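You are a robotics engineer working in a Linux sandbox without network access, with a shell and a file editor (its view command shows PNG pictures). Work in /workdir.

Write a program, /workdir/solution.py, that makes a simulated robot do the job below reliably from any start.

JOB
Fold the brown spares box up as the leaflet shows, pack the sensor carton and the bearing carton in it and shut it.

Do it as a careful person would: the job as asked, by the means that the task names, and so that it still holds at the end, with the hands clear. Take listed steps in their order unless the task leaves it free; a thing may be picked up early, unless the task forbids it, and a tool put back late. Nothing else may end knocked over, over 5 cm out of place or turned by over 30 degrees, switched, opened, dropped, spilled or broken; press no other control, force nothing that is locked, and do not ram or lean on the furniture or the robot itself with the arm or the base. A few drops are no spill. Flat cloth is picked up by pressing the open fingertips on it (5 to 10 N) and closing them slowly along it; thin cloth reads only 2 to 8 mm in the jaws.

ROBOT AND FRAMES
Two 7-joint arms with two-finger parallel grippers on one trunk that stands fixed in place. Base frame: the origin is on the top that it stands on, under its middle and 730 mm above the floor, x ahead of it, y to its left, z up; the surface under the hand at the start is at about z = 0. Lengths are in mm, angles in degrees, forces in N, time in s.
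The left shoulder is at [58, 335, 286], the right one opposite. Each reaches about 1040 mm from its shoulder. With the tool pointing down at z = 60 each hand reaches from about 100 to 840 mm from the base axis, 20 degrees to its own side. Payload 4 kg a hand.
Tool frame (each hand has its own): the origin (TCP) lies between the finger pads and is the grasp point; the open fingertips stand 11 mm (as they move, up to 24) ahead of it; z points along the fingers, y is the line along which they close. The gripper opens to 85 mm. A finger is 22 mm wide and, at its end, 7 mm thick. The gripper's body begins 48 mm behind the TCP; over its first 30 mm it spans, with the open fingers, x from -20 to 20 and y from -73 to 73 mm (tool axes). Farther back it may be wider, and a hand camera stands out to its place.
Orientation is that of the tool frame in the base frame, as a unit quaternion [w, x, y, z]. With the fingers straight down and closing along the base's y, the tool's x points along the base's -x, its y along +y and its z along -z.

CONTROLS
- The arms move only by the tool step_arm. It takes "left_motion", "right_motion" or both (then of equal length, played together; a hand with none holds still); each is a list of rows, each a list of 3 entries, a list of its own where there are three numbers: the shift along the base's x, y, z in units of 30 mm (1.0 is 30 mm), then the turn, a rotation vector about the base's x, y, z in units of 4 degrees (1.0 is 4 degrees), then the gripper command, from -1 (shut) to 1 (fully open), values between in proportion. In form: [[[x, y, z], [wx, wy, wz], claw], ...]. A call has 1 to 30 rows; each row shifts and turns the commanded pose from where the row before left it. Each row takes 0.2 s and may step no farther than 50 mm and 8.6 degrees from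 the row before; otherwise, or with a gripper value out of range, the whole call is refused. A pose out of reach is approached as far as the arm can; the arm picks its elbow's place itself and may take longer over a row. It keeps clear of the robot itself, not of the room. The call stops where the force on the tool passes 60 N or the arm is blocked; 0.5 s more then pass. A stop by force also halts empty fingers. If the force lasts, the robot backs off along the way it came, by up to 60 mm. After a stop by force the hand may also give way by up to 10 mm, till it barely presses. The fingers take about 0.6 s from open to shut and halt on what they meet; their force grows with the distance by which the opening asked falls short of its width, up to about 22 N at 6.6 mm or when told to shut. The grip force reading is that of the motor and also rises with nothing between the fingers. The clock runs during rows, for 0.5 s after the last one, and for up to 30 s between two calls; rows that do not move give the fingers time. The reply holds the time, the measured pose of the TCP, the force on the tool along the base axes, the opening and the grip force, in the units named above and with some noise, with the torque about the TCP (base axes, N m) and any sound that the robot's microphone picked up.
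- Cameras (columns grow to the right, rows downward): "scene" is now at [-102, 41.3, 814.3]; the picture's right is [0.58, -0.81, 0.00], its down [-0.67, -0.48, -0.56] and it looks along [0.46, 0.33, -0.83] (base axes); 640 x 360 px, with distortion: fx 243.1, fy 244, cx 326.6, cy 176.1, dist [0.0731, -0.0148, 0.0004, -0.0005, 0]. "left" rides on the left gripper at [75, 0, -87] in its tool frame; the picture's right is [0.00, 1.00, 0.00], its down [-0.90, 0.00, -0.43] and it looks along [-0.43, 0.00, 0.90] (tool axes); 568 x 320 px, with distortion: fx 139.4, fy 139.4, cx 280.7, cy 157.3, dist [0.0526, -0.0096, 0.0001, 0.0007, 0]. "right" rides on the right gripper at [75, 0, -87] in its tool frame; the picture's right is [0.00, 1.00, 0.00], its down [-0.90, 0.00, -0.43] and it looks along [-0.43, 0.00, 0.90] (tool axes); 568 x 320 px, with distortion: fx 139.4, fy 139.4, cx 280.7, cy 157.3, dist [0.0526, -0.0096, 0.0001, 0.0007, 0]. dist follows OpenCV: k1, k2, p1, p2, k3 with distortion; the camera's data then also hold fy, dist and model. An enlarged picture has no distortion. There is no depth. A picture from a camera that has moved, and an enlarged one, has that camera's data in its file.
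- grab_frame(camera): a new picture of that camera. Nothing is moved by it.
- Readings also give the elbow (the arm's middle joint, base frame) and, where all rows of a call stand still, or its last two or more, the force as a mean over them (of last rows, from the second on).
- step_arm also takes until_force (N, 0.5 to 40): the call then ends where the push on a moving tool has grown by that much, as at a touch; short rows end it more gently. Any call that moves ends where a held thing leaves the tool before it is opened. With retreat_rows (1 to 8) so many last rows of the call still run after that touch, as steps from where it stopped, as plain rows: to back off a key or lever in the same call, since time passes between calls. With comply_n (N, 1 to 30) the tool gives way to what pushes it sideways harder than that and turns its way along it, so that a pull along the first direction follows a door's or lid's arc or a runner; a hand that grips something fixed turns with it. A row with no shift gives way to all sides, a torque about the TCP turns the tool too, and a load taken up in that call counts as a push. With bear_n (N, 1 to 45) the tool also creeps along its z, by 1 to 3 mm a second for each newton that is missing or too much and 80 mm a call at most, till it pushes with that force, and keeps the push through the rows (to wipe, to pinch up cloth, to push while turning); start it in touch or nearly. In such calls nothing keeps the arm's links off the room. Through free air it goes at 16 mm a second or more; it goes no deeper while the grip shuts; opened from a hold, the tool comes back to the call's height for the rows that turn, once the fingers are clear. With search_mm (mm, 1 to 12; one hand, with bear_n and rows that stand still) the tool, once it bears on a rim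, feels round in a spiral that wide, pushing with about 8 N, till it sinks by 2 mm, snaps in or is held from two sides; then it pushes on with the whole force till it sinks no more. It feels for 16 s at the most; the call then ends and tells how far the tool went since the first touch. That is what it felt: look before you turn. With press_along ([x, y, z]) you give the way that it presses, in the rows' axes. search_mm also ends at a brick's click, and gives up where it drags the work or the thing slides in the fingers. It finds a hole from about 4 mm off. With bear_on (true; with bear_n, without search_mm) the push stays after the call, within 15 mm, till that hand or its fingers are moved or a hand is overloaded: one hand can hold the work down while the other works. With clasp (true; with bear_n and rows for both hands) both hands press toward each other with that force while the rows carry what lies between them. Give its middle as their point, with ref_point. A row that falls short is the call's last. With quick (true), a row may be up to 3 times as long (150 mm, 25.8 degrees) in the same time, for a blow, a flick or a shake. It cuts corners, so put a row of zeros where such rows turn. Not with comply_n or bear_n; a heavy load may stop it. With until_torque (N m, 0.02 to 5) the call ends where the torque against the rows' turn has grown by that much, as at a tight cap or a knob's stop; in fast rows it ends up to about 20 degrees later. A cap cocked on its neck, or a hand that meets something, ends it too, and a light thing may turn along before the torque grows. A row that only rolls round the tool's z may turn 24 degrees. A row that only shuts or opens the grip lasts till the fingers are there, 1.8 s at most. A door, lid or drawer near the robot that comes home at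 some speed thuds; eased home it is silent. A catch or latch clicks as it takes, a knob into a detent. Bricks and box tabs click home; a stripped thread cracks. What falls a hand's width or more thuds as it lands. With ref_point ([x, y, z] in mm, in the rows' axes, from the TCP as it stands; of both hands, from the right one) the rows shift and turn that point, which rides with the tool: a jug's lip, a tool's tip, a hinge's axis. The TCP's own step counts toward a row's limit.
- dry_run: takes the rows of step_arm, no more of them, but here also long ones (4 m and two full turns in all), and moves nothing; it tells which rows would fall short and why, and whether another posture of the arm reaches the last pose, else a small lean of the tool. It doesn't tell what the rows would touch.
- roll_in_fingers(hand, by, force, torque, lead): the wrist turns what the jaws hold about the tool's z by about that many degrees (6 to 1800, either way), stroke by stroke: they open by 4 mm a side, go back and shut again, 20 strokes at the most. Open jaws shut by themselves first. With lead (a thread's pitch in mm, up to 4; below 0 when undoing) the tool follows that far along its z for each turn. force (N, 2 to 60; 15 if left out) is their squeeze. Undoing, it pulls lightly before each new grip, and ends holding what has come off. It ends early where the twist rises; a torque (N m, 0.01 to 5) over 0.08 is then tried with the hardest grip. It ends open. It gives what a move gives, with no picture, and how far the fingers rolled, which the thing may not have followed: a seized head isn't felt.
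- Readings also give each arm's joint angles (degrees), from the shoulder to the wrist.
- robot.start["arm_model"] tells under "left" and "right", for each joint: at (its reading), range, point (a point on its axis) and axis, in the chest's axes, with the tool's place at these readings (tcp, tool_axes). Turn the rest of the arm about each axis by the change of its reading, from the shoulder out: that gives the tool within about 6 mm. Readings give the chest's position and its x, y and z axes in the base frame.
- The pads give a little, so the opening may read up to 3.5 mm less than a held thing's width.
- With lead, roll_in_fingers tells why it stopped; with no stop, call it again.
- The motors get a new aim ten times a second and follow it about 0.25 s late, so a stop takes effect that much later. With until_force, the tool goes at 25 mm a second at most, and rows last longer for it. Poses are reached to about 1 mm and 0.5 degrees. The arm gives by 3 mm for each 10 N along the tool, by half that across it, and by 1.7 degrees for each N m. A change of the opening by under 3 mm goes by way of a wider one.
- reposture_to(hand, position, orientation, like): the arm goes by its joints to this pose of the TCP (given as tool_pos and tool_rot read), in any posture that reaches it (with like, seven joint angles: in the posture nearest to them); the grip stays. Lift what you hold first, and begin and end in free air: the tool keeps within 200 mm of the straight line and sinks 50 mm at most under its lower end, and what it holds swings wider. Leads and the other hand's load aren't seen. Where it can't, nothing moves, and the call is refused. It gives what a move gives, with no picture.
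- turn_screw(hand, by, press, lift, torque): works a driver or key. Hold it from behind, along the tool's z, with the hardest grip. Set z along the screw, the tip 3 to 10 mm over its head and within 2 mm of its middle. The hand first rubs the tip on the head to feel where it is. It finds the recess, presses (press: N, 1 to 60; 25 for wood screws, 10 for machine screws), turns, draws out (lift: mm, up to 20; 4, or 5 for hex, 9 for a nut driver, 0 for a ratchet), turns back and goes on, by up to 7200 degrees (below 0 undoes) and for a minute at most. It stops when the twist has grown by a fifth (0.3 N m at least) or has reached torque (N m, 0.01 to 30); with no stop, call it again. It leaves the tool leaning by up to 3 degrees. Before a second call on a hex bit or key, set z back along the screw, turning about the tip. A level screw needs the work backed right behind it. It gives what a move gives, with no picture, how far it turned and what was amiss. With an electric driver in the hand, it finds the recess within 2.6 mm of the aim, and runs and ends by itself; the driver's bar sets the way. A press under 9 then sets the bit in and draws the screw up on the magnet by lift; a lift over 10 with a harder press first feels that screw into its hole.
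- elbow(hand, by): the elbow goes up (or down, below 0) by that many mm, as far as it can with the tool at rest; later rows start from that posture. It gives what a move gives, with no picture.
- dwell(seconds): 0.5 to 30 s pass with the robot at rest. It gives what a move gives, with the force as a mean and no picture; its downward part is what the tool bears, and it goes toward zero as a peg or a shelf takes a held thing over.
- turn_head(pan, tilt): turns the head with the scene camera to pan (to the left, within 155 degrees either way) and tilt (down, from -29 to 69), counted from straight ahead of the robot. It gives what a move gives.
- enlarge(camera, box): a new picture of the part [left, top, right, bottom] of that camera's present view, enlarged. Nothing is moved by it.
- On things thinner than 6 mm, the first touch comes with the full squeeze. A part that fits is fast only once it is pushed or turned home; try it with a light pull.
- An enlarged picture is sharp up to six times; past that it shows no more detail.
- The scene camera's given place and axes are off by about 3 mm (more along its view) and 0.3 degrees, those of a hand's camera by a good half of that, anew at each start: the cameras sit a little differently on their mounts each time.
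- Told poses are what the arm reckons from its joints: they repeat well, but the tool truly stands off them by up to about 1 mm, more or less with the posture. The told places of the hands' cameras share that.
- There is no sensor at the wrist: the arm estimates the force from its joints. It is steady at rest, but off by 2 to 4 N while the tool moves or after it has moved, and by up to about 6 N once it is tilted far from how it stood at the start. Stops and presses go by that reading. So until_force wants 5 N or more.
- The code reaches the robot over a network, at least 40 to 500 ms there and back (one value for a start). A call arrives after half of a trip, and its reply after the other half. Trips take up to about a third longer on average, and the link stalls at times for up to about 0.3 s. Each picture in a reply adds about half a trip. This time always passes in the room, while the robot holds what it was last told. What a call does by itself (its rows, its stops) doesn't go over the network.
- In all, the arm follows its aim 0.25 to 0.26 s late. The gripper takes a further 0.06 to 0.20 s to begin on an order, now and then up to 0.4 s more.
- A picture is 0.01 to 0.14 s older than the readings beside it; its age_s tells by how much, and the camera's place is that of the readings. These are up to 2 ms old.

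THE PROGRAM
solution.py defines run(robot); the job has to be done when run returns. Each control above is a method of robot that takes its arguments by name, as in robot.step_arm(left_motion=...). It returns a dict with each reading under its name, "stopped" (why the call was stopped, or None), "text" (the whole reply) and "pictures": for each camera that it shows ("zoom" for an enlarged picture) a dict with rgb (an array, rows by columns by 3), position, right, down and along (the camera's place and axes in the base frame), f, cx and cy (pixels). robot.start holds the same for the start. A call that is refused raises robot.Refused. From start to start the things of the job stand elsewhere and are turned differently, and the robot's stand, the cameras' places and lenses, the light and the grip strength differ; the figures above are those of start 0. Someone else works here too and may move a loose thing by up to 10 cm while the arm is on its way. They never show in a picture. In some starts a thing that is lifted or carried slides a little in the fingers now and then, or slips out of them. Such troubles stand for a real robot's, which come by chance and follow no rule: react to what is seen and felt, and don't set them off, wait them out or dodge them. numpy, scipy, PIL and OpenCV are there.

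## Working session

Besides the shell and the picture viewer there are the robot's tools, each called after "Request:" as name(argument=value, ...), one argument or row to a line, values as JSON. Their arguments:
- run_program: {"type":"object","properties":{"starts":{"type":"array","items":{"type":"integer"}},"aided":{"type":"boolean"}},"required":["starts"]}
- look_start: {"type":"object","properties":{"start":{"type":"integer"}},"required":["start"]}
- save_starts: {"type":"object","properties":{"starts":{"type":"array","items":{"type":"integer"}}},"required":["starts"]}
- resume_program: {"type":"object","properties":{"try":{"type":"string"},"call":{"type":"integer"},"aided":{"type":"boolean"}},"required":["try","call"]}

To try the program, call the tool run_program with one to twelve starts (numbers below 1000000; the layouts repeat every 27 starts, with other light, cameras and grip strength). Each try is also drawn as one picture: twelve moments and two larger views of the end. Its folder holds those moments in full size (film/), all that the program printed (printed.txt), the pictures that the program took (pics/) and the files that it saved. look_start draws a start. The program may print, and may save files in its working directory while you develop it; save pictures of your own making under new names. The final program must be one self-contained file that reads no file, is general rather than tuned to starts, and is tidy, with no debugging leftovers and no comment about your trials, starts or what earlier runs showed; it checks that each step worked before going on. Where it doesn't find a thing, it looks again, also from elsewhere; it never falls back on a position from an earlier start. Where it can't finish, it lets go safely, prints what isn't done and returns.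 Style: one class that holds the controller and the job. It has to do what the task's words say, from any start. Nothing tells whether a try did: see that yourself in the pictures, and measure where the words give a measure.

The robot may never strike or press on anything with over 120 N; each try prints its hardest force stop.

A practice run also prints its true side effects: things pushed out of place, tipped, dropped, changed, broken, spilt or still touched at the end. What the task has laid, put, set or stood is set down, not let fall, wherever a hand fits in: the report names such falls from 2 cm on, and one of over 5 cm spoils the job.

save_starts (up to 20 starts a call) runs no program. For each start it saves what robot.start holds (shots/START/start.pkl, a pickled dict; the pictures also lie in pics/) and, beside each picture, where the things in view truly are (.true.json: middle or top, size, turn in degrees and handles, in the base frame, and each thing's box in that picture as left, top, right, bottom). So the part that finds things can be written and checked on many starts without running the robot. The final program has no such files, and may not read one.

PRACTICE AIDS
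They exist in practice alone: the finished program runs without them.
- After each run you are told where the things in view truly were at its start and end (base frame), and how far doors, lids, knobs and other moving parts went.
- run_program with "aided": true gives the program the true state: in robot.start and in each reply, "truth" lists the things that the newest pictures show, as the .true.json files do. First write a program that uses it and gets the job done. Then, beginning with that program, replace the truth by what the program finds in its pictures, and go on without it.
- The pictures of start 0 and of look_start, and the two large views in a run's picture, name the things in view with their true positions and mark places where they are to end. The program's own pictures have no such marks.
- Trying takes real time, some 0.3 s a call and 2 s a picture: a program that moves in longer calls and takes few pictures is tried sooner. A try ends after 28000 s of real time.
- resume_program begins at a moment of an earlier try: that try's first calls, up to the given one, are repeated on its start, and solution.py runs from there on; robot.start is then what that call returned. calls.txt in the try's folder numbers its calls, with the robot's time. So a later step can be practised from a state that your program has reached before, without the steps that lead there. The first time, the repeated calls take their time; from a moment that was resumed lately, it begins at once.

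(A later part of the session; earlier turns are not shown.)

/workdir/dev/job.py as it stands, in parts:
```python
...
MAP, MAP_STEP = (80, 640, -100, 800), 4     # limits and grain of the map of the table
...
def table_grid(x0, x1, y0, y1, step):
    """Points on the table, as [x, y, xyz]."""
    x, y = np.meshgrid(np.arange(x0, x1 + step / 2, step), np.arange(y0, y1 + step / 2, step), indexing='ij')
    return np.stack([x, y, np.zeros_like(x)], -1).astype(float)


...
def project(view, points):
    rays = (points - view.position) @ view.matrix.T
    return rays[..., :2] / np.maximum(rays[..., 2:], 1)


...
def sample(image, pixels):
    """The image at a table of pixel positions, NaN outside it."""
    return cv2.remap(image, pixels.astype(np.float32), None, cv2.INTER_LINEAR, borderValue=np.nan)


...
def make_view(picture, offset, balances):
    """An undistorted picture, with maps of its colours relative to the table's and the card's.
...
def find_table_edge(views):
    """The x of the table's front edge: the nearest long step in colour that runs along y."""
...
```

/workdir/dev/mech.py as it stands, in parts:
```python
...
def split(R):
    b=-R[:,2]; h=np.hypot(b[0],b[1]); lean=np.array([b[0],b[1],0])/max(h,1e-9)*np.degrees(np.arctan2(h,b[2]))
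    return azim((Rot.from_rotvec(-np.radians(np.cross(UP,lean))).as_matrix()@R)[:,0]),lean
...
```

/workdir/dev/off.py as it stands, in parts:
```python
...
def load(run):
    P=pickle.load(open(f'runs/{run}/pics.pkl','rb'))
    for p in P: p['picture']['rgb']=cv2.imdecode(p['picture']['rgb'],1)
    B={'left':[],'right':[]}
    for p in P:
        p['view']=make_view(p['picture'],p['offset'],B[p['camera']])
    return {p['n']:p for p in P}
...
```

```bash
cd /workdir && cat > dev/edge106.py <<'EOF'
exec(open('dev/off.py').read())
import json,glob
from PIL import Image
def pic(path):
    d=json.load(open(path[:-4]+'.json')); d['rgb']=np.array(Image.open(path).convert('RGB'))
    for k in ('position','right','down','along','dist'):
        if k in d: d[k]=np.array(d[k])
    return d
import sys
for run in sorted(glob.glob('runs/058_start*')):
    B={'left':[],'right':[]}
    L=sorted(glob.glob(run+'/pics/*_left.png'))[1:]; R=sorted(glob.glob(run+'/pics/*_right.png'))[1:]
    out=[]
    for r in R:
        n=int(r.split('/')[-1][:3])
        l=f'{run}/pics/{n-1:03d}_left.png'
        if l not in L: break
        views=[make_view(pic(l),np.zeros(3),B['left']),make_view(pic(r),np.zeros(3),B['right'])]
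        out.append(find_table_edge(views))
    print(run,out)
EOF
python3 dev/edge106.py
```

```text
runs/058_start100 [np.float64(460.0), np.float64(458.0)]
runs/058_start101 [np.float64(462.0), np.float64(462.0)]
runs/058_start102 [np.float64(462.0), np.float64(460.0)]
runs/058_start103 [np.float64(512.0), np.float64(512.0)]
runs/058_start104 [np.float64(462.0), np.float64(460.0), np.float64(460.0)]
runs/058_start105 [np.float64(460.0), np.float64(458.0), np.float64(458.0)]
runs/058_start106 [np.float64(304.0), np.float64(304.0), np.float64(312.0), np.float64(460.0)]
runs/058_start107 [np.float64(462.0), np.float64(460.0), np.float64(462.0)]
runs/058_start108 [np.float64(462.0), np.float64(462.0), np.float64(460.0), np.float64(462.0)]
runs/058_start109 [np.float64(462.0), np.float64(460.0), np.float64(460.0)]
```

View /workdir/runs/058_start106/pics/003_left.png

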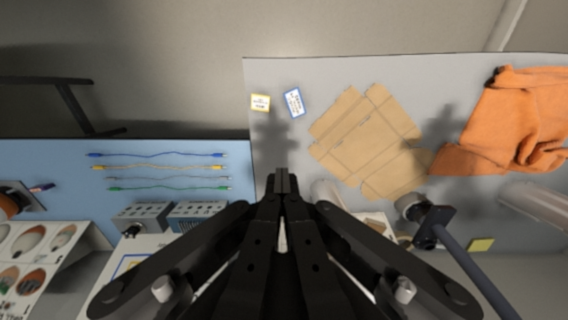

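View /workdir/runs/058_start106/pics/004_right.png

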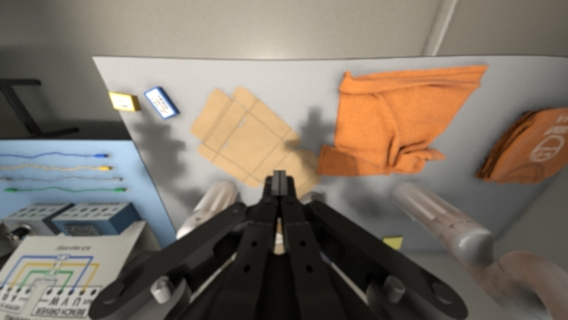

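```bash
cd /workdir && cat > dev/edgeprof.py <<'EOF'
exec(open('dev/off.py').read())
import json,glob,os
from PIL import Image
def pic(path):
    d=json.load(open(path[:-4]+'.json')); d['rgb']=np.array(Image.open(path).convert('RGB'))
    for k in ('position','right','down','along','dist'):
        if k in d: d[k]=np.array(d[k])
    return d
def surveys(run):
    B={'left':[],'right':[]}
    L=sorted(glob.glob(run+'/pics/*_left.png'))[1:]; R=sorted(glob.glob(run+'/pics/*_right.png'))[1:]
    for r in R:
        n=int(r.split('/')[-1][:3])
        l=f'{run}/pics/{n-1:03d}_left.png'
        if l not in L or not os.path.exists(f'{run}/pics/{n+1:03d}_zoom.png'): break
        yield [make_view(pic(l),np.zeros(3),B['left']),make_view(pic(r),np.zeros(3),B['right'])]
def profile(views):
    grid = table_grid(300, MAP[1], -150, 650, 2)
    steps = []
    for view in views:
        pixels = project(view, grid)
        light, warmth = sample(view.brightness, pixels), sample(view.warmth, pixels)
        step = np.hypot(light[4:] - light[:-4], 0.5 * (warmth[4:] - warmth[:-4]))
        steps.append(np.where(np.maximum(warmth[4:], warmth[:-4]) < 0.7, step, np.nan))
    steps = np.ma.masked_invalid(np.hstack(steps))
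    return grid[2:-2,0,0],steps
if __name__=='__main__':
    v=next(surveys('runs/058_start106'))
    x,s=profile(v)
    np.set_printoptions(precision=3,suppress=True,linewidth=200)
    for i in list(range(0,20,2))+list(range(70,90)): print(x[i],s.count(1)[i],np.percentile(s[i].compressed(),[25,50,75]))
    grid = table_grid(200, MAP[1], -150, 650, 1)
    ims=[]
    for w in v:
        im=sample(w.brightness,project(w,grid)); ims.append(np.nan_to_num(np.exp(im))[::-1,::-1])
    cv2.imwrite('pics/g.png',np.vstack(ims))
EOF
python3 dev/edgeprof.py; ls runs | wc -l; ls runs | sed 's/_start.*//' | uniq -c | tail -25
```

```text
304.0 413 [0.059 0.088 0.156]
308.0 419 [0.053 0.085 0.142]
312.0 429 [0.051 0.088 0.14 ]
316.0 436 [0.041 0.077 0.122]
320.0 444 [0.029 0.047 0.093]
324.0 453 [0.019 0.03  0.067]
328.0 462 [0.015 0.032 0.079]
332.0 461 [0.012 0.029 0.104]
336.0 448 [0.009 0.021 0.088]
340.0 468 [0.007 0.028 0.098]
444.0 793 [0.003 0.004 0.007]
446.0 799 [0.003 0.004 0.007]
448.0 802 [0.003 0.004 0.008]
450.0 802 [0.003 0.004 0.007]
452.0 802 [0.004 0.009 0.014]
454.0 802 [0.005 0.034 0.06 ]
456.0 802 [0.011 0.032 0.162]
458.0 802 [0.04  0.103 0.236]
460.0 802 [0.132 0.179 0.225]
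462.0 802 [0.122 0.174 0.301]
464.0 802 [0.07  0.102 0.259]
466.0 802 [0.076 0.102 0.161]
468.0 802 [0.063 0.077 0.121]
470.0 802 [0.019 0.033 0.119]
472.0 802 [0.01  0.023 0.069]
474.0 802 [0.009 0.015 0.025]
476.0 802 [0.007 0.011 0.016]
478.0 802 [0.006 0.009 0.015]
480.0 802 [0.005 0.009 0.014]
482.0 802 [0.005 0.008 0.014]
109
      4 034
      1 035
      1 036
      8 037
      6 038
      1 039
      1 040
      1 041
      1 042
      1 043
      1 044
      1 045
     12 046
      1 047
      1 048
     10 049
      1 050
      1 051
     10 052
      1 053
      1 054
      1 055
      1 056
      1 057
     10 058[ WARN:0@0.429] global loadsave.cpp:1063 imwrite_ Unsupported depth image for selected encoder is fallbacked to CV_8U.
```

View /workdir/pics/g.png

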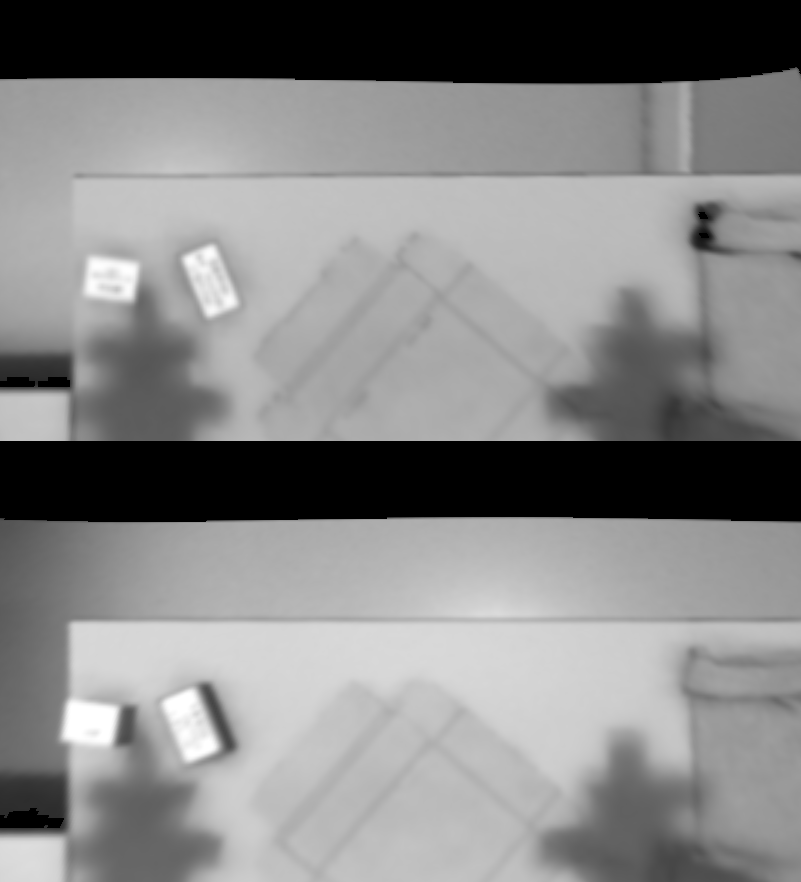

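```bash
cd /workdir && cat > dev/edgeall.py <<'EOF'
__name__='x'
exec(open('dev/edgeprof.py').read())
import pickle
data={}
for run in sorted(glob.glob('runs/*')):
    try:
        for k,v in enumerate(surveys(run)):
            if v[0].position[2]<350: break
            x,s=profile(v); data[run[5:],k]=(x,s,find_table_edge(v))
    except Exception as e: print(run,e)
pickle.dump(data,open('/tmp/edges.pkl','wb'))
print(len(data)); print(sorted({int(k[0].split('start')[1])%27 for k in data}))
print([(k[0],v[2]) for k,v in data.items() if k[1]==0])
EOF
python3 dev/edgeall.py 2>&1 | sed 's/np.float64//g'
```

```text
178
[0, 1, 2, 3, 4, 5, 6, 7, 8, 9, 10, 12, 13, 14, 15, 16, 17, 18, 19, 20, 21, 22, 23, 24, 25, 26]
[('037_start0', (458.0)), ('037_start18', (458.0)), ('037_start19', (460.0)), ('037_start23', (462.0)), ('037_start25', (460.0)), ('037_start4', (510.0)), ('037_start6', (460.0)), ('037_start7', (458.0)), ('038_start0', (458.0)), ('038_start18', (458.0)), ('038_start19', (460.0)), ('038_start25', (460.0)), ('038_start5', (508.0)), ('038_start6', (460.0)), ('042_start15', (510.0)), ('043_start15', (510.0)), ('044_start15', (510.0)), ('046_start27', (462.0)), ('046_start28', (460.0)), ('046_start29', (460.0)), ('046_start30', (464.0)), ('046_start33', (460.0)), ('046_start34', (458.0)), ('046_start35', (510.0)), ('046_start36', (458.0)), ('046_start37', (460.0)), ('046_start39', (458.0)), ('046_start40', (462.0)), ('046_start41', (462.0)), ('049_start43', (458.0)), ('049_start44', (458.0)), ('049_start47', (462.0)), ('049_start48', (460.0)), ('049_start49', (512.0)), ('049_start50', (460.0)), ('049_start51', (456.0)), ('049_start52', (462.0)), ('049_start53', (460.0)), ('049_start57', (458.0)), ('052_start61', (460.0)), ('052_start63', (460.0)), ('052_start69', (510.0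)), ('052_start70', (456.0)), ('052_start71', (460.0)), ('052_start75', (460.0)), ('052_start76', (510.0)), ('052_start77', (460.0)), ('052_start78', (462.0)), ('052_start80', (458.0)), ('058_start100', (460.0)), ('058_start101', (462.0)), ('058_start102', (462.0)), ('058_start103', (512.0)), ('058_start104', (462.0)), ('058_start105', (460.0)), ('058_start106', (304.0)), ('058_start107', (462.0)), ('058_start108', (462.0)), ('058_start109', (462.0))]
```

```bash
cd /workdir && cat > dev/edgeall2.py <<'EOF'
import pickle,numpy as np
D=pickle.load(open('/tmp/edges.pkl','rb'))
def truth(run):
    return 510 if int(run.split('start')[1])%27 in (4,5,8,15,22) else 460
def cur(s): return np.where(s.count(1) > 120, np.ma.median(s, axis=1).filled(0), 0)
def zero(s): return np.median(s.filled(0),axis=1)
def q(p):
    def f(s):
        a=s.filled(np.nan); ok=s.count(1)>120
        out=np.zeros(len(a)); out[ok]=np.nanpercentile(a[ok],p,axis=1); return out
    return f
def zq(p): return lambda s: np.percentile(s.filled(0),p,axis=1)
for name,f in [('cur',cur),('zero',zero),('q25',q(25)),('q35',q(35)),('q15',q(15)),('zq40',zq(40))]:
  for firstonly in (True,False):
    R=[]
    for (run,k),(x,s,_) in D.items():
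        if firstonly and k: continue
        p=f(s); t=truth(run)
        e=p[abs(x-t)<=6].max(); near=p[x<t-14].max(); far=p[x>t+14].max()
        R.append((near/e if e else 9,far/e if e else 9,e/max(np.median(p),1e-4),run,k))
    print(name,firstonly,'near',[(round(r[0],2),r[3],r[4]) for r in sorted(R)[-3:]],'far',[(round(r[1],2),r[3]) for r in sorted(R,key=lambda r:r[1])[-2:]],'snr',[(round(r[2],1),r[3]) for r in sorted(R,key=lambda r:r[2])[:2]])
EOF
python3 dev/edgeall2.py 2>&1 | sed 's/np.float64//g'
```

```text
cur True near [(np.float32(0.36), '046_start41', 0), (np.float32(0.36), '046_start37', 0), (np.float32(0.49), '058_start106', 0)] far [(np.float32(1.59), '058_start101'), (np.float32(1.88), '049_start51')] snr [(np.float32(14.5), '046_start28'), (np.float32(15.6), '049_start52')]
cur False near [(np.float32(0.41), '058_start106', 2), (np.float32(0.45), '058_start106', 1), (np.float32(0.49), '058_start106', 0)] far [(np.float32(1.68), '052_start70'), (np.float32(1.88), '049_start51')] snr [(np.float32(13.9), '046_start28'), (np.float32(14.5), '046_start28')]
zero True near [(np.float32(0.12), '037_start19', 0), (np.float32(0.12), '058_start106', 0), (np.float32(0.14), '038_start19', 0)] far [(np.float32(0.13), '049_start49'), (np.float32(0.14), '046_start36')] snr [(np.float32(21.6), '038_start19'), (np.float32(22.8), '037_start19')]
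zero False near [(np.float32(0.49), '038_start19', 1), (np.float32(0.5), '037_start19', 1), (np.float32(0.56), '058_start100', 1)] far [(np.float32(0.59), '037_start19'), (np.float32(0.78), '058_start100')] snr [(np.float32(4.2), '058_start100'), (np.float32(5.2), '037_start19')]
q25 True near [((0.27), '046_start41', 0), ((0.4), '049_start52', 0), ((0.45), '058_start106', 0)] far [((1.68), '037_start19'), ((2.05), '049_start51')] snr [((13.3), '049_start52'), ((19.5), '046_start28')]
q25 False near [((0.63), '038_start19', 1), ((0.65), '037_start19', 1), ((0.72), '058_start100', 1)] far [((2.05), '049_start51'), ((3.11), '058_start100')] snr [((3.3), '058_start100'), ((4.2), '037_start19')]
q35 True near [((0.33), '046_start41', 0), ((0.37), '049_start52', 0), ((0.43), '058_start106', 0)] far [((1.54), '037_start19'), ((1.88), '049_start51')] snr [((13.7), '049_start52'), ((16.6), '046_start28')]
q35 False near [((0.37), '049_start52', 0), ((0.39), '058_start106', 1), ((0.43), '058_start106', 0)] far [((1.57), '052_start70'), ((1.88), '049_start51')] snr [((13.7), '049_start52'), ((15.0), '058_start100')]
q15 True near [((0.45), '037_start19', 0), ((0.46), '058_start106', 0), ((0.47), '038_start19', 0)] far [((3.97), '037_start19'), ((7.49), '058_start100')] snr [((4.1), '058_start100'), ((4.1), '038_start19')]
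q15 False near [((0.64), '058_start100', 1), ((0.8), '038_start19', 1), ((0.8), '037_start19', 1)] far [((3.97), '037_start19'), ((7.49), '058_start100')] snr [((2.6), '038_start19'), ((2.7), '037_start19')]
zq40 True near [(np.float32(0.05), '038_start19', 0), (np.float32(0.05), '058_start107', 0), (np.float32(0.05), '037_start19', 0)] far [(np.float32(0.11), '046_start40'), (np.float32(0.17), '046_start36')] snr [(np.float32(25.1), '038_start19'), (np.float32(26.1), '037_start19')]
zq40 False near [(np.float32(0.53), '058_start100', 1), (np.float32(0.6), '037_start19', 1), (np.float32(0.61), '038_start19', 1)] far [(np.float32(1.25), '037_start19'), (np.float32(1.25), '038_start19')] snr [(np.float32(2.8), '038_start19'), (np.float32(2.9), '037_start19')]
```

```bash
cd /workdir && cat > dev/edge3.py <<'EOF'
__name__='x'
exec(open('dev/edgeprof.py').read())
grid = table_grid(200, MAP[1], -150, 650, 2)
rows=[]
for run in ('058_start100','037_start19'):
  for v in list(surveys('runs/'+run))[:2]:
    ims=[]
    for w in v:
        im=np.nan_to_num(np.exp(sample(w.brightness,project(w,grid))))[::-1,::-1]
        m=(sample(w.warmth,project(w,grid))>0.7)[::-1,::-1]
        im=np.dstack([im*(1-0.5*m),im*(1-0.5*m),im]); ims.append(im)
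    rows.append(np.hstack(ims))
cv2.imwrite('pics/g.png',np.vstack(rows).astype(np.uint8))
import pickle
D=pickle.load(open('/tmp/edges.pkl','rb'))
for (run,k),(x,s,old) in D.items():
    if k==0:
        p=np.median(s.filled(0),axis=1); i=p.argmax()
        print(run[4:],old,x[i],round(s.count(1)[i]/802,2),end=' | ')
EOF
python3 dev/edge3.py
```

```text
start0 458.0 458.0 0.71 | start18 458.0 458.0 0.97 | start19 460.0 460.0 1.0 | start23 462.0 462.0 0.84 | start25 460.0 460.0 1.0 | start4 510.0 510.0 1.0 | start6 460.0 460.0 1.0 | start7 458.0 458.0 0.83 | start0 458.0 458.0 0.72 | start18 458.0 458.0 0.95 | start19 460.0 460.0 1.0 | start25 460.0 460.0 1.0 | start5 508.0 508.0 0.83 | start6 460.0 460.0 1.0 | start15 510.0 510.0 0.78 | start15 510.0 510.0 0.78 | start15 510.0 510.0 0.78 | start27 462.0 460.0 0.72 | start28 460.0 458.0 0.73 | start29 460.0 462.0 0.8 | start30 464.0 464.0 0.99 | start33 460.0 460.0 1.0 | start34 458.0 458.0 0.82 | start35 510.0 510.0 0.65 | start36 458.0 458.0 0.73 | start37 460.0 460.0 1.0 | start39 458.0 458.0 1.0 | start40 462.0 460.0 0.72 | start41 462.0 462.0 0.94 | start43 458.0 458.0 1.0 | start44 458.0 458.0 1.0 | start47 462.0 462.0 0.95 | start48 460.0 460.0 0.8 | start49 512.0 512.0 1.0 | start50 460.0 460.0 0.84 | start51 456.0 464.0 0.93 | start52 462.0 462.0 1.0 | start53 460.0 460.0 1.0 | start57 458.0 458.0 0.97 | start61 460.0 460.0 0.83 | start63 460.0 458.0 0.73 | start69 510.0 510.0 0.77 | start70 456.0 456.0 1.0 | start71 460.0 460.0 1.0 | start75 460.0 460.0 0.8 | start76 510.0 510.0 1.0 | start77 460.0 460.0 0.84 | start78 462.0 462.0 0.91 | start80 458.0 458.0 1.0 | start100 460.0 460.0 1.0 | start101 462.0 462.0 0.95 | start102 462.0 460.0 0.8 | start103 512.0 512.0 1.0 | start104 462.0 462.0 0.84 | start105 460.0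 458.0 0.9 | start106 304.0 460.0 1.0 | start107 462.0 462.0 1.0 | start108 462.0 460.0 0.71 | start109 462.0 460.0 0.74 | 
```

View /workdir/pics/g.png

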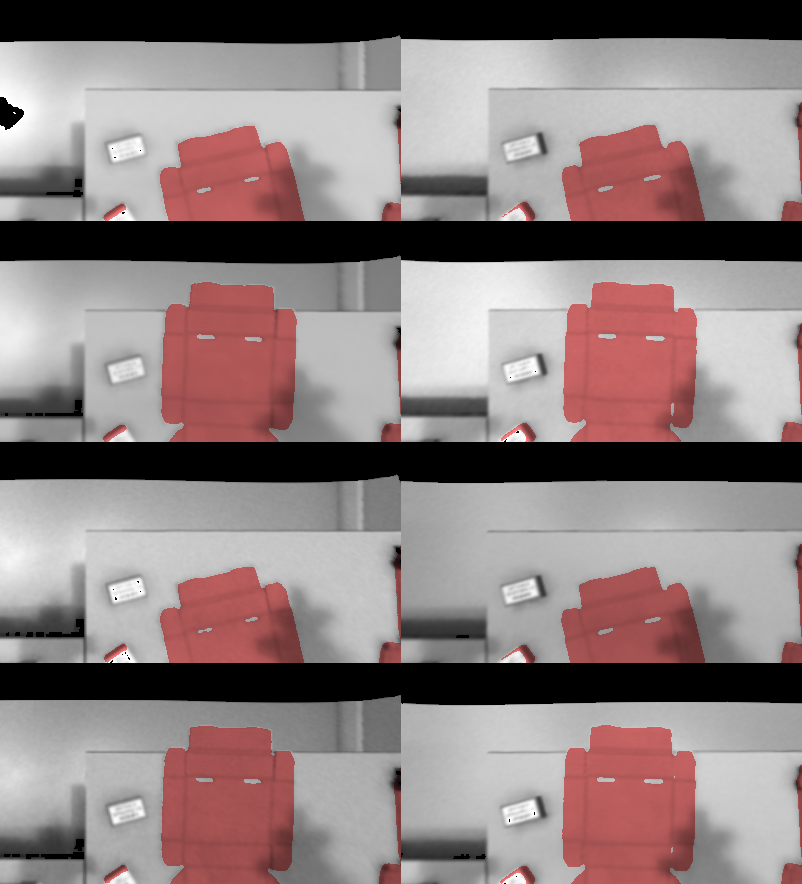

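```bash
cd /workdir && cat > dev/edgeall3.py <<'EOF'
import pickle,numpy as np,warnings
warnings.simplefilter('ignore')
D=pickle.load(open('/tmp/edges.pkl','rb'))
def truth(run):
    return 510 if int(run.split('start')[1])%27 in (4,5,8,15,22) else 460
def sharp(k,th,mode='max'):
    def f(s):
        a=s.filled(np.nan)
        nb=np.maximum(a[:-2*k],a[2*k:]) if mode=='max' else (a[:-2*k]+a[2*k:])/2
        r=a[k:-k]-nb
        return np.pad((r>th).mean(1),k)
    return f
for k in (5,6,8):
 for th in (0.015,0.03,0.05):
    f=sharp(k,th)
    R=[]
    for (run,n),(x,s,_) in D.items():
        p=f(s); t=truth(run)
        e=p[abs(x-t)<=6].max(); near=p[x<t-14].max(); far=p[x>t+14].max()
        R.append((near,far,e,x[p.argmax()]-t,near/e,far/e,run,n))
    A=np.array([r[:6] for r in R])
    print(k,th,'near max %.2f far max %.2f edge min %.2f'%(A[:,0].max(),A[:,1].max(),A[:,2].min()),'ratio %.2f %.2f'%(A[:,4].max(),A[:,5].max()),'err',A[:,3].min(),A[:,3].max(),A[:,3].std().round(1))
EOF
python3 dev/edgeall3.py 2>&1 | sed 's/np.float64//g'
```

```text
5 0.015 near max 0.13 far max 0.12 edge min 0.46 ratio 0.28 0.17 err -4.0 6.0 1.9
5 0.03 near max 0.12 far max 0.03 edge min 0.45 ratio 0.25 0.04 err -2.0 6.0 1.7
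5 0.05 near max 0.11 far max 0.01 edge min 0.41 ratio 0.23 0.02 err -2.0 4.0 1.6
6 0.015 near max 0.14 far max 0.09 edge min 0.46 ratio 0.30 0.15 err -4.0 8.0 2.9
6 0.03 near max 0.13 far max 0.03 edge min 0.46 ratio 0.26 0.04 err -4.0 8.0 2.7
6 0.05 near max 0.12 far max 0.01 edge min 0.46 ratio 0.25 0.02 err -4.0 8.0 2.2
8 0.015 near max 0.15 far max 0.10 edge min 0.46 ratio 0.30 0.12 err -2.0 10.0 3.4
8 0.03 near max 0.13 far max 0.02 edge min 0.46 ratio 0.26 0.04 err -2.0 10.0 3.1
8 0.05 near max 0.13 far max 0.01 edge min 0.46 ratio 0.26 0.02 err -2.0 8.0 2.6
```

```bash
cd /workdir && cat dev/sub.py && cat dev/build.sh; cat dev/x_shirt.py; awk 'length>120{print FILENAME":"FNR": "length}' solution.py
```

```text
def sub(path,*pairs):
    path='/workdir/dev/parts/'+path
    s=open(path).read()
    for a,b in pairs:
        assert s.count(a)==1,(s.count(a),a)
        s=s.replace(a,b)
    open(path,'w').write(s)
#!/bin/bash
cd /workdir; cat dev/parts/a_geometry.py dev/parts/b_vision.py dev/parts/c_job.py > dev/job.py
if [ "$1" = final ]; then cp dev/job.py solution.py; else cat dev/job.py dev/hooks.py $1 > solution.py; fi
python3 -c "import ast;ast.parse(open('solution.py').read())"
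--
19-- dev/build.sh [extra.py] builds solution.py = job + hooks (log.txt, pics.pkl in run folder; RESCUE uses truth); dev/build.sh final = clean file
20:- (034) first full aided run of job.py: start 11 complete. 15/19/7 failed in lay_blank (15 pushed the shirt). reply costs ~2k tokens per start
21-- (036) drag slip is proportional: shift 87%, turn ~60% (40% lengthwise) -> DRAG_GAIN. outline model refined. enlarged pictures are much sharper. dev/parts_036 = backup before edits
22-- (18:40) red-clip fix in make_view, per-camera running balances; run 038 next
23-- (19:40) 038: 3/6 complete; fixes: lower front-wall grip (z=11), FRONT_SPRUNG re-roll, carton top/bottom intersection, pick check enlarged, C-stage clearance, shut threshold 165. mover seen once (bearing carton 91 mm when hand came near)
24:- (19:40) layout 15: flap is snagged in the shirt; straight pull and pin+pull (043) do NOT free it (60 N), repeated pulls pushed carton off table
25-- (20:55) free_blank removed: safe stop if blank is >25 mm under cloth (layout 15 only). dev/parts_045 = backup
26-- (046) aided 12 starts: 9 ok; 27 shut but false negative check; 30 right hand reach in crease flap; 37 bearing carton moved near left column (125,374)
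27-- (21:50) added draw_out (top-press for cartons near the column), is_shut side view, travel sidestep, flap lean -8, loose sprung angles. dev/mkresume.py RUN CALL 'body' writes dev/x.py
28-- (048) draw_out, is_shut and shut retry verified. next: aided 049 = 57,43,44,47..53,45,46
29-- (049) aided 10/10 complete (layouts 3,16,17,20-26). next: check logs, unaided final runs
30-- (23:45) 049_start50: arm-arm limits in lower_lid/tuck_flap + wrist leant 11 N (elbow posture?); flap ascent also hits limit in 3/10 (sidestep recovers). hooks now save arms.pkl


def RESUME(s):
    def shot(tag, pic=True):
        if pic: v = s.view('right'); s.close_view('right', v, place(s.box, [30, 250, 0]), 110)
        print(tag, 'F', s.reading['right_force'], s.reading['left_force'], 'w', s.width('right'), s.state(), s.T['orange t-shirt']['centre'], s.T[TRUE['flap']]['centre'])
    s.box = np.array([355, 336, -157.5]); s.opening = {'left': 0, 'right': 0}
    s.bear('left', 35); shot('before')
    for i, d in enumerate(((0, 0, 20), (0, -15, 10), (0, -15, 0), (0, -15, 0), (0, -15, 0), (0, -15, 0), (0, -15, 0), (0, -15, 0))):
        s.go('right', (s.aim['right'][0] + d, None, None), step=5); shot(d, i in (1, 4, 7))
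solution.py:394: 128
solution.py:575: 129
solution.py:619: 121
solution.py:660: 124
solution.py:735: 122
solution.py:858: 123
solution.py:1002: 128
solution.py:1119: 128
solution.py:1124: 129
solution.py:1129: 134
solution.py:1131: 125
```

Request:
look_start(
  start=15,
)

```text
time_s: 0.0
left_tool_pos: [206.9, 780.9, 283.2]
left_tool_rot: [-0.001, 0.0, 1.0, -0.001]
left_force: [0.0, 0.0, 0.0]
left_ft_torque: [0.0, 0.0, 0.0]
left_gripper_width: 85.3
left_grip_force: 0.1
left_joint angles: [-58.8, 24.3, 20.5, 81.0, -8.5, 76.3, -100.4]
left_elbow: [145.9, 483.0, 668.0]
right_tool_pos: [374.8, 28.2, 275.6]
right_tool_rot: [0.0, 0.0, 1.0, 0.0]
right_force: [0.0, 0.0, 0.0]
right_ft_torque: [0.0, 0.0, 0.0]
right_gripper_width: 85.3
right_grip_force: 0.2
right_joint angles: [48.4, 24.4, -0.1, 81.0, 0.1, 74.5, 131.5]
right_elbow: [179.0, -203.2, 669.0]
chest position: [0.0, -0.0, 285.9]
chest axes: [[1.0, -0.0002, 0.0], [0.0002, 1.0, 0.0], [0.0, 0.0, 1.0]]
head pan, tilt: [39.7, 59.5]
pictures: runs/059_start15/pics/000_scene.png, runs/059_start15/pics/000_right.png, runs/059_start15/pics/000_left.png
```

View /workdir/runs/059_start15/pics/000_right.png

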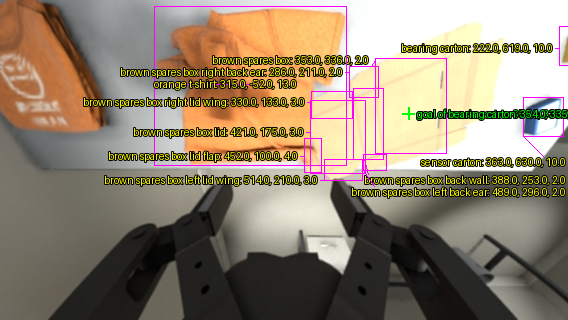

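```bash
cd /workdir && ls -d runs/*start15 runs/*start69 shots/15 2>/dev/null; for r in runs/*start15; do echo $r; ls $r/pics | grep png | tr '\n' ' '; echo; tail -12 $r/printed.txt | cut -c1-250; done; cat shots/15/pics/*right*.true.json | head -c 3000
```

```text
runs/034_start15
runs/041_start15
runs/042_start15
runs/043_start15
runs/044_start15
runs/045_start15
runs/052_start69
runs/059_start15
shots/15
runs/034_start15
000_left.png 000_right.png 000_scene.png 002_left.png 003_right.png 006_left.png 007_right.png 014_left.png 015_right.png 018_left.png 019_right.png 022_left.png 023_right.png 030_left.png 031_right.png 034_left.png 035_right.png 042_left.png 043_right.png 046_left.png 047_right.png 054_left.png 055_right.png 058_left.png 059_right.png 066_left.png 067_right.png 070_left.png 071_right.png 078_left.png 079_right.png 082_left.png 083_right.png 090_left.png 091_right.png 094_left.png 095_right.png 102_left.png 103_right.png 106_left.png 107_right.png 
Stopped: the blank does not follow the fingers. Not done: lay the blank straight, fold the sides up, fold the front ears in, roll the front wall in, fold the back ears in, crease the wings and the flap, raise the back wall, pack the sensor carton, pa
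END 155.6  @[375.6 370.4  92.2] t0
runs/041_start15
000_left.png 000_right.png 000_scene.png 
runs/042_start15
000_left.png 000_right.png 000_scene.png 003_left.png 004_right.png 005_zoom.png 006_right.png 007_zoom.png 014_left.png 015_right.png 016_zoom.png 017_right.png 018_zoom.png 024_left.png 025_right.png 026_zoom.png 028_right.png 029_zoom.png 
 @[ 353.1  336.4 -157.1] t0 [315.0, -52.0, 13.0] [[492.0, -227.0, 8.0], [484.0, 114.0, 16.0], [181.0, 146.0, 7.0], [219.0, -180.0, 14.0]] [452.0, 100.0, 4.0]
 @[ 341.6  362.8 -157.4] t0 [315.0, -45.0, 13.0] [[492.0, -226.0, 9.0], [491.0, 125.0, 7.0], [178.0, 153.0, 7.0], [219.0, -178.0, 15.0]] [440.0, 127.0, 4.0]
 @[ 330.4  389.  -156.8] t0 [316.0, -27.0, 11.0] [[518.0, 150.0, 5.0], [173.0, 170.0, 7.0], [215.0, -172.0, 4.0], [509.0, -201.0, 9.0]] [431.0, 154.0, 4.0]
END 27.8  @[ 330.4  389.  -156.8] t0
runs/043_start15
000_left.png 000_right.png 000_scene.png 003_left.png 004_right.png 005_zoom.png 006_right.png 007_zoom.png 015_left.png 016_right.png 017_zoom.png 018_right.png 019_zoom.png 027_left.png 028_right.png 029_zoom.png 030_right.png 031_zoom.png 039_left.png 040_right.png 041_zoom.png 042_right.png 043_zoom.png 046_left.png 047_right.png 048_zoom.png 055_left.png 056_right.png 057_zoom.png 065_left.png 066_right.png 067_zoom.png 075_left.png 076_right.png 077_zoom.png 085_left.png 086_right.png 087_zoom.png 095_left.png 096_right.png 097_zoom.png 105_left.png 106_right.png 107_zoom.png 115_left.png 116_right.png 117_zoom.png 124_left.png 125_right.png 126_zoom.png 133_left.png 135_right.png 136_zoom.png 143_left.png 144_right.png 145_zoom.png 152_left.png 153_right.png 154_zoom.png 161_left.png 162_right.png 163_zoom.png 170_left.png 171_right.png 172_zoom.png 179_left.png 180_right.png 181_zoom.png 188_left.png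 189_right.png 190_zoom.png 197_left.png 198_right.png 199_zoom.png 206_left.png 207_right.png 208_zoom.png 
Traceback (most recent call last):
  File "solution.py", line 1243, in run
    (globals().get('RESUME') or Dev.run)(job)
    ~~~~~~~~~~~~~~~~~~~~~~~~~~~~~~~~~~~~^^^^^
  File "solution.py", line 1260, in RESUME
    s.lay_blank(); shot()
    ~~~~~~~~~~~^^
  File "solution.py", line 726, in lay_blank
    raise RuntimeError('the blank does not follow the fingers')
RuntimeError: the blank does not follow the fingers

END 286.0  @[ 284.   593.6 -155. ] t1
runs/044_start15
000_left.png 000_right.png 000_scene.png 003_left.png 004_right.png 005_zoom.png 009_right.png 010_zoom.png 015_right.png 016_zoom.png 018_right.png 019_zoom.png 022_right.png 023_zoom.png 025_right.png 026_zoom.png 028_right.png 029_zoom.png 
before F [1.5, -1.2, -0.2] w 49.6 FLA=4 LW=3 @[ 353.2  336.4 -157.1] t0 [316.0, -50.0, 13.0] [453.0, 101.0, 5.0]
(0, 0, 25) F [1.9, 0.0, -0.4] w 3.1  @[ 355.2  335.8 -157.6] t0 [320.0, -42.0, 14.0] [453.0, 99.0, 6.0]
(0, -20, 15) F [0.2, 6.0, -2.3] w 3.1 LID=3 FLA=2 @[ 367.   330.4 -162. ] t0 [320.0, -44.0, 15.0] [446.0, 87.0, 10.0]
(0, -20, 0) F [-0.1, 1.0, 0.2] w 2.7 LID=4 @[ 376.   311.  -164.8] t0 [319.0, -47.0, 15.0] [443.0, 64.0, 11.0]
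(0, -20, 0) F [-0.8, 5.5, -0.3] w 2.7 LID=4 @[ 378.4  302.4 -165.6] t0 [319.0, -48.0, 15.0] [442.0, 55.0, 12.0]
(0, -20, 0) F [-0.3, 0.9, 0.5] w 2.7 LID=5 @[ 383.8  276.  -166.6] t0 [320.0, -55.0, 15.0] [443.0, 28.0, 14.0]
END 39.2 LID=5 @[ 383.8  276.  -166.6] t0
runs/045_start15
016_right.png 017_zoom.png 020_right.png 021_zoom.png 026_right.png 027_zoom.png 032_right.png 033_zoom.png 
before F [0.1, -0.2, 7.5] [-4.2, 3.0, 33.5] w 3.1 FLA=3 LW=2 @[ 355.8  335.6 -157.8] t0 [320.0, -42.0, 13.0] [453.0, 99.0, 4.0]
(0, 0, 20) F [1.4, 0.6, -0.7] [-4.5, 3.0, 36.2] w 3.1 FLA=4 LW=2 @[ 355.8  335.6 -157.8] t0 [320.0, -42.0, 13.0] [453.0, 99.0, 4.0]
(0, -15, 10) F [0.2, 5.2, -1.8] [-4.1, 2.8, 36.3] w 3.1 FLA=6 LW=2 @[ 355.8  335.4 -157.8] t0 [320.0, -43.0, 14.0] [453.0, 99.0, 5.0]
(0, -15, 0) F [0.3, 9.7, -1.8] [-3.4, 1.2, 35.6] w 3.1 FLA=3 LW=2 @[ 356.   334.6 -157.9] t0 [319.0, -44.0, 13.0] [453.0, 98.0, 4.0]
(0, -15, 0) F [-0.7, 17.3, -3.0] [-0.8, -2.8, 37.2] w 3.7 LID=2 @[ 358.4  332.8 -158.5] t0 [319.0, -44.0, 13.0] [452.0, 95.0, 5.0]
(0, -15, 0) F [-0.6, 23.4, -3.7] [1.1, -12.5, 36.3] w 2.4 LID=2 FLA=-2 @[ 361.8  328.2 -159.8] t0 [319.0, -45.0, 13.0] [450.0, 88.0, 6.0]
(0, -15, 0) F [-1.6, 29.2, -5.4] [1.9, -18.4, 35.5] w 2.7 LID=3 FLA=-2 @[ 368.2  321.4 -162.3] t0 [318.0, -47.0, 13.0] [446.0, 78.0, 7.0]
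(0, -15, 0) F [-1.1, 28.1, -5.7] [1.4, -18.3, 32.5] w 2.7 LID=3 FLA=-4 @[ 373.   308.  -163.3] t0 [318.0, -49.0, 14.0] [445.0, 63.0, 8.0]
(0, -15, 0) F [-1.5, 17.7, -2.8] [1.3, -12.2, 33.0] w 2.4 LID=3 FLA=-2 @[ 378.8  288.  -164.4] t0 [320.0, -55.0, 14.0] [448.0, 42.0, 8.0]
END 43.4 LID=3 FLA=-2 @[ 378.8  288.  -164.4] t0
runs/059_start15
000_left.png 000_right.png 000_scene.png 
{"time_s": 0.0, "things": [{"name": "brown spares box", "centre": [353.0, 336.0, 2.0], "size": [173.0, 133.0, 3.0], "yaw": -157.0, "tilt": 0, "foot_top_z": [0.0, 3.0], "box": [375, 58, 446, 153]}, {"name": "sensor carton", "centre": [363.0, 630.0, 10.0], "size": [72.0, 44.0, 19.0], "yaw": 30.0, "tilt": 0, "foot_top_z": [0.0, 19.0], "box": [523, 97, 563, 136]}, {"name": "brown spares box inside", "top": [354.0, 335.0, 3.0], "size": [146.0, 96.0], "yaw": -157.0}, {"name": "bearing carton", "centre": [222.0, 619.0, 10.0], "size": [50.0, 40.0, 20.0], "yaw": -157.0, "tilt": 0, "foot_top_z": [0.0, 20.0], "box": [559, 26, 588, 65]}, {"name": "orange t-shirt", "centre": [315.0, -52.0, 13.0], "corners": [[492.0, -227.0, 8.0], [484.0, 114.0, 16.0], [181.0, 146.0, 7.0], [219.0, -180.0, 14.0]], "top_z": 71.0, "own_corners": [[484.0, 114.0, 16.0], [492.0, -227.0, 8.0], [273.0, -180.0, 1.0], [175.0, 136.0, 5.0]], "lies_open": 0.55, "neck": [212.0, -144.0, 2.0], "box": [154, 6, 346, 165]}, {"name": "yellow plug", "centre": [204.0, 845.0, 6.0], "size": [12.0, 12.0, 46.0], "yaw": -90.0, "tilt": 90, "foot_top_z": [0.0, 12.0]}, {"name": "blue plug", "centre": [249.0, 835.0, 6.0], "size": [12.0, 12.0, 46.0], "yaw": -90.0, "tilt": 90, "foot_top_z": [0.0, 12.0]}, {"name": "grey plug", "centre": [159.0, 832.0, 6.0], "size": [12.0, 12.0, 44.0], "yaw": 90.0, "tilt": 90, "foot_top_z": [0.0, 12.0]}, {"name": "brown spares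 box lid flap", "centre": [452.0, 100.0, 4.0], "handles": [[456.0, 89.0, 4.0]], "moves": "turns", "axis": [-0.92, -0.39, 0.0], "pivot": [444.0, 118.0, 4.0], "now": -0.0, "shut_open": [90.0, 0.0], "box": [304, 138, 321, 172]}, {"name": "brown spares box right lid wing", "centre": [330.0, 133.0, 3.0], "handles": [[322.0, 118.0, 3.0]], "moves": "turns", "axis": [-0.39, 0.92, -0.01], "pivot": [345.0, 143.0, 3.0], "now": 0.0, "shut_open": [90.0, 0.0], "box": [311, 91, 352, 118]}, {"name": "green plug", "centre": [114.0, 841.0, 6.0], "size": [12.0, 12.0, 46.0], "yaw": -90.0, "tilt": 90, "foot_top_z": [0.0, 12.0]}, {"name": "brown spares box lid", "centre": [421.0, 175.0, 3.0], "moves": "turns", "axis": [-0.92, -0.39, 0.0], "pivot": [397.0, 231.0, 2.0], "now": 0.3, "shut_open": [90.0, 0.0], "box": [310, 100, 365, 173]}, {"name": "brown spares box right back ear", "centre": [286.0, 211.0, 2.0], "handles": [[298.0, 194.0, 2.0]], "moves": "turns", "axis": [-0.92, -0.39, 0.0], "pivot": [275.0, 235.0, 2.0], "now": -0.0, "shut_open": [90.0, 0.0], "box": [349, 66, 378, 97]}, {"name": "brown spares box back wall", "centre": [388.0, 253.0, 2.0], "moves": "turns", "axis": [-0.92, -0.39, 0.0], "pivot": [379.0, 275.0, 2.0], "now": 0.5, "shut_open": [90.0, 0.0], "box": [353, 88, 383, 159]}, {"name": "brown spares box left lid wing", "centre": [514.0, 210.0, 3.0], "handles": [[530.0, 206.0, 3.0]], "moves": "turns", "axis": [0.39, -0.92, 0.01], "pivot": [496.0, 206.0, 3.0], "now": -0.0, "shut_open": [90.0, 0.0], "box": [324, 159, 362, 180]}, {"name": "brown spares box left backtail: cannot open 'runs/041_start15/printed.txt' for reading: No such file or directory
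tail: cannot open 'runs/059_start15/printed.txt' for reading: No such file or directory
```

```bash
cd /workdir && python3 -c "
import cv2,numpy as np
fs=['042_start15/pics/007','042_start15/pics/018','042_start15/pics/029','044_start15/pics/010','044_start15/pics/019','045_start15/pics/027']
ims=[cv2.resize(cv2.imread('runs/'+f+'_zoom.png'),(480,480)) for f in fs]
cv2.imwrite('pics/g.png',np.vstack([np.hstack(ims[:3]),np.hstack(ims[3:])]))
"
```

```text
(no output)
```

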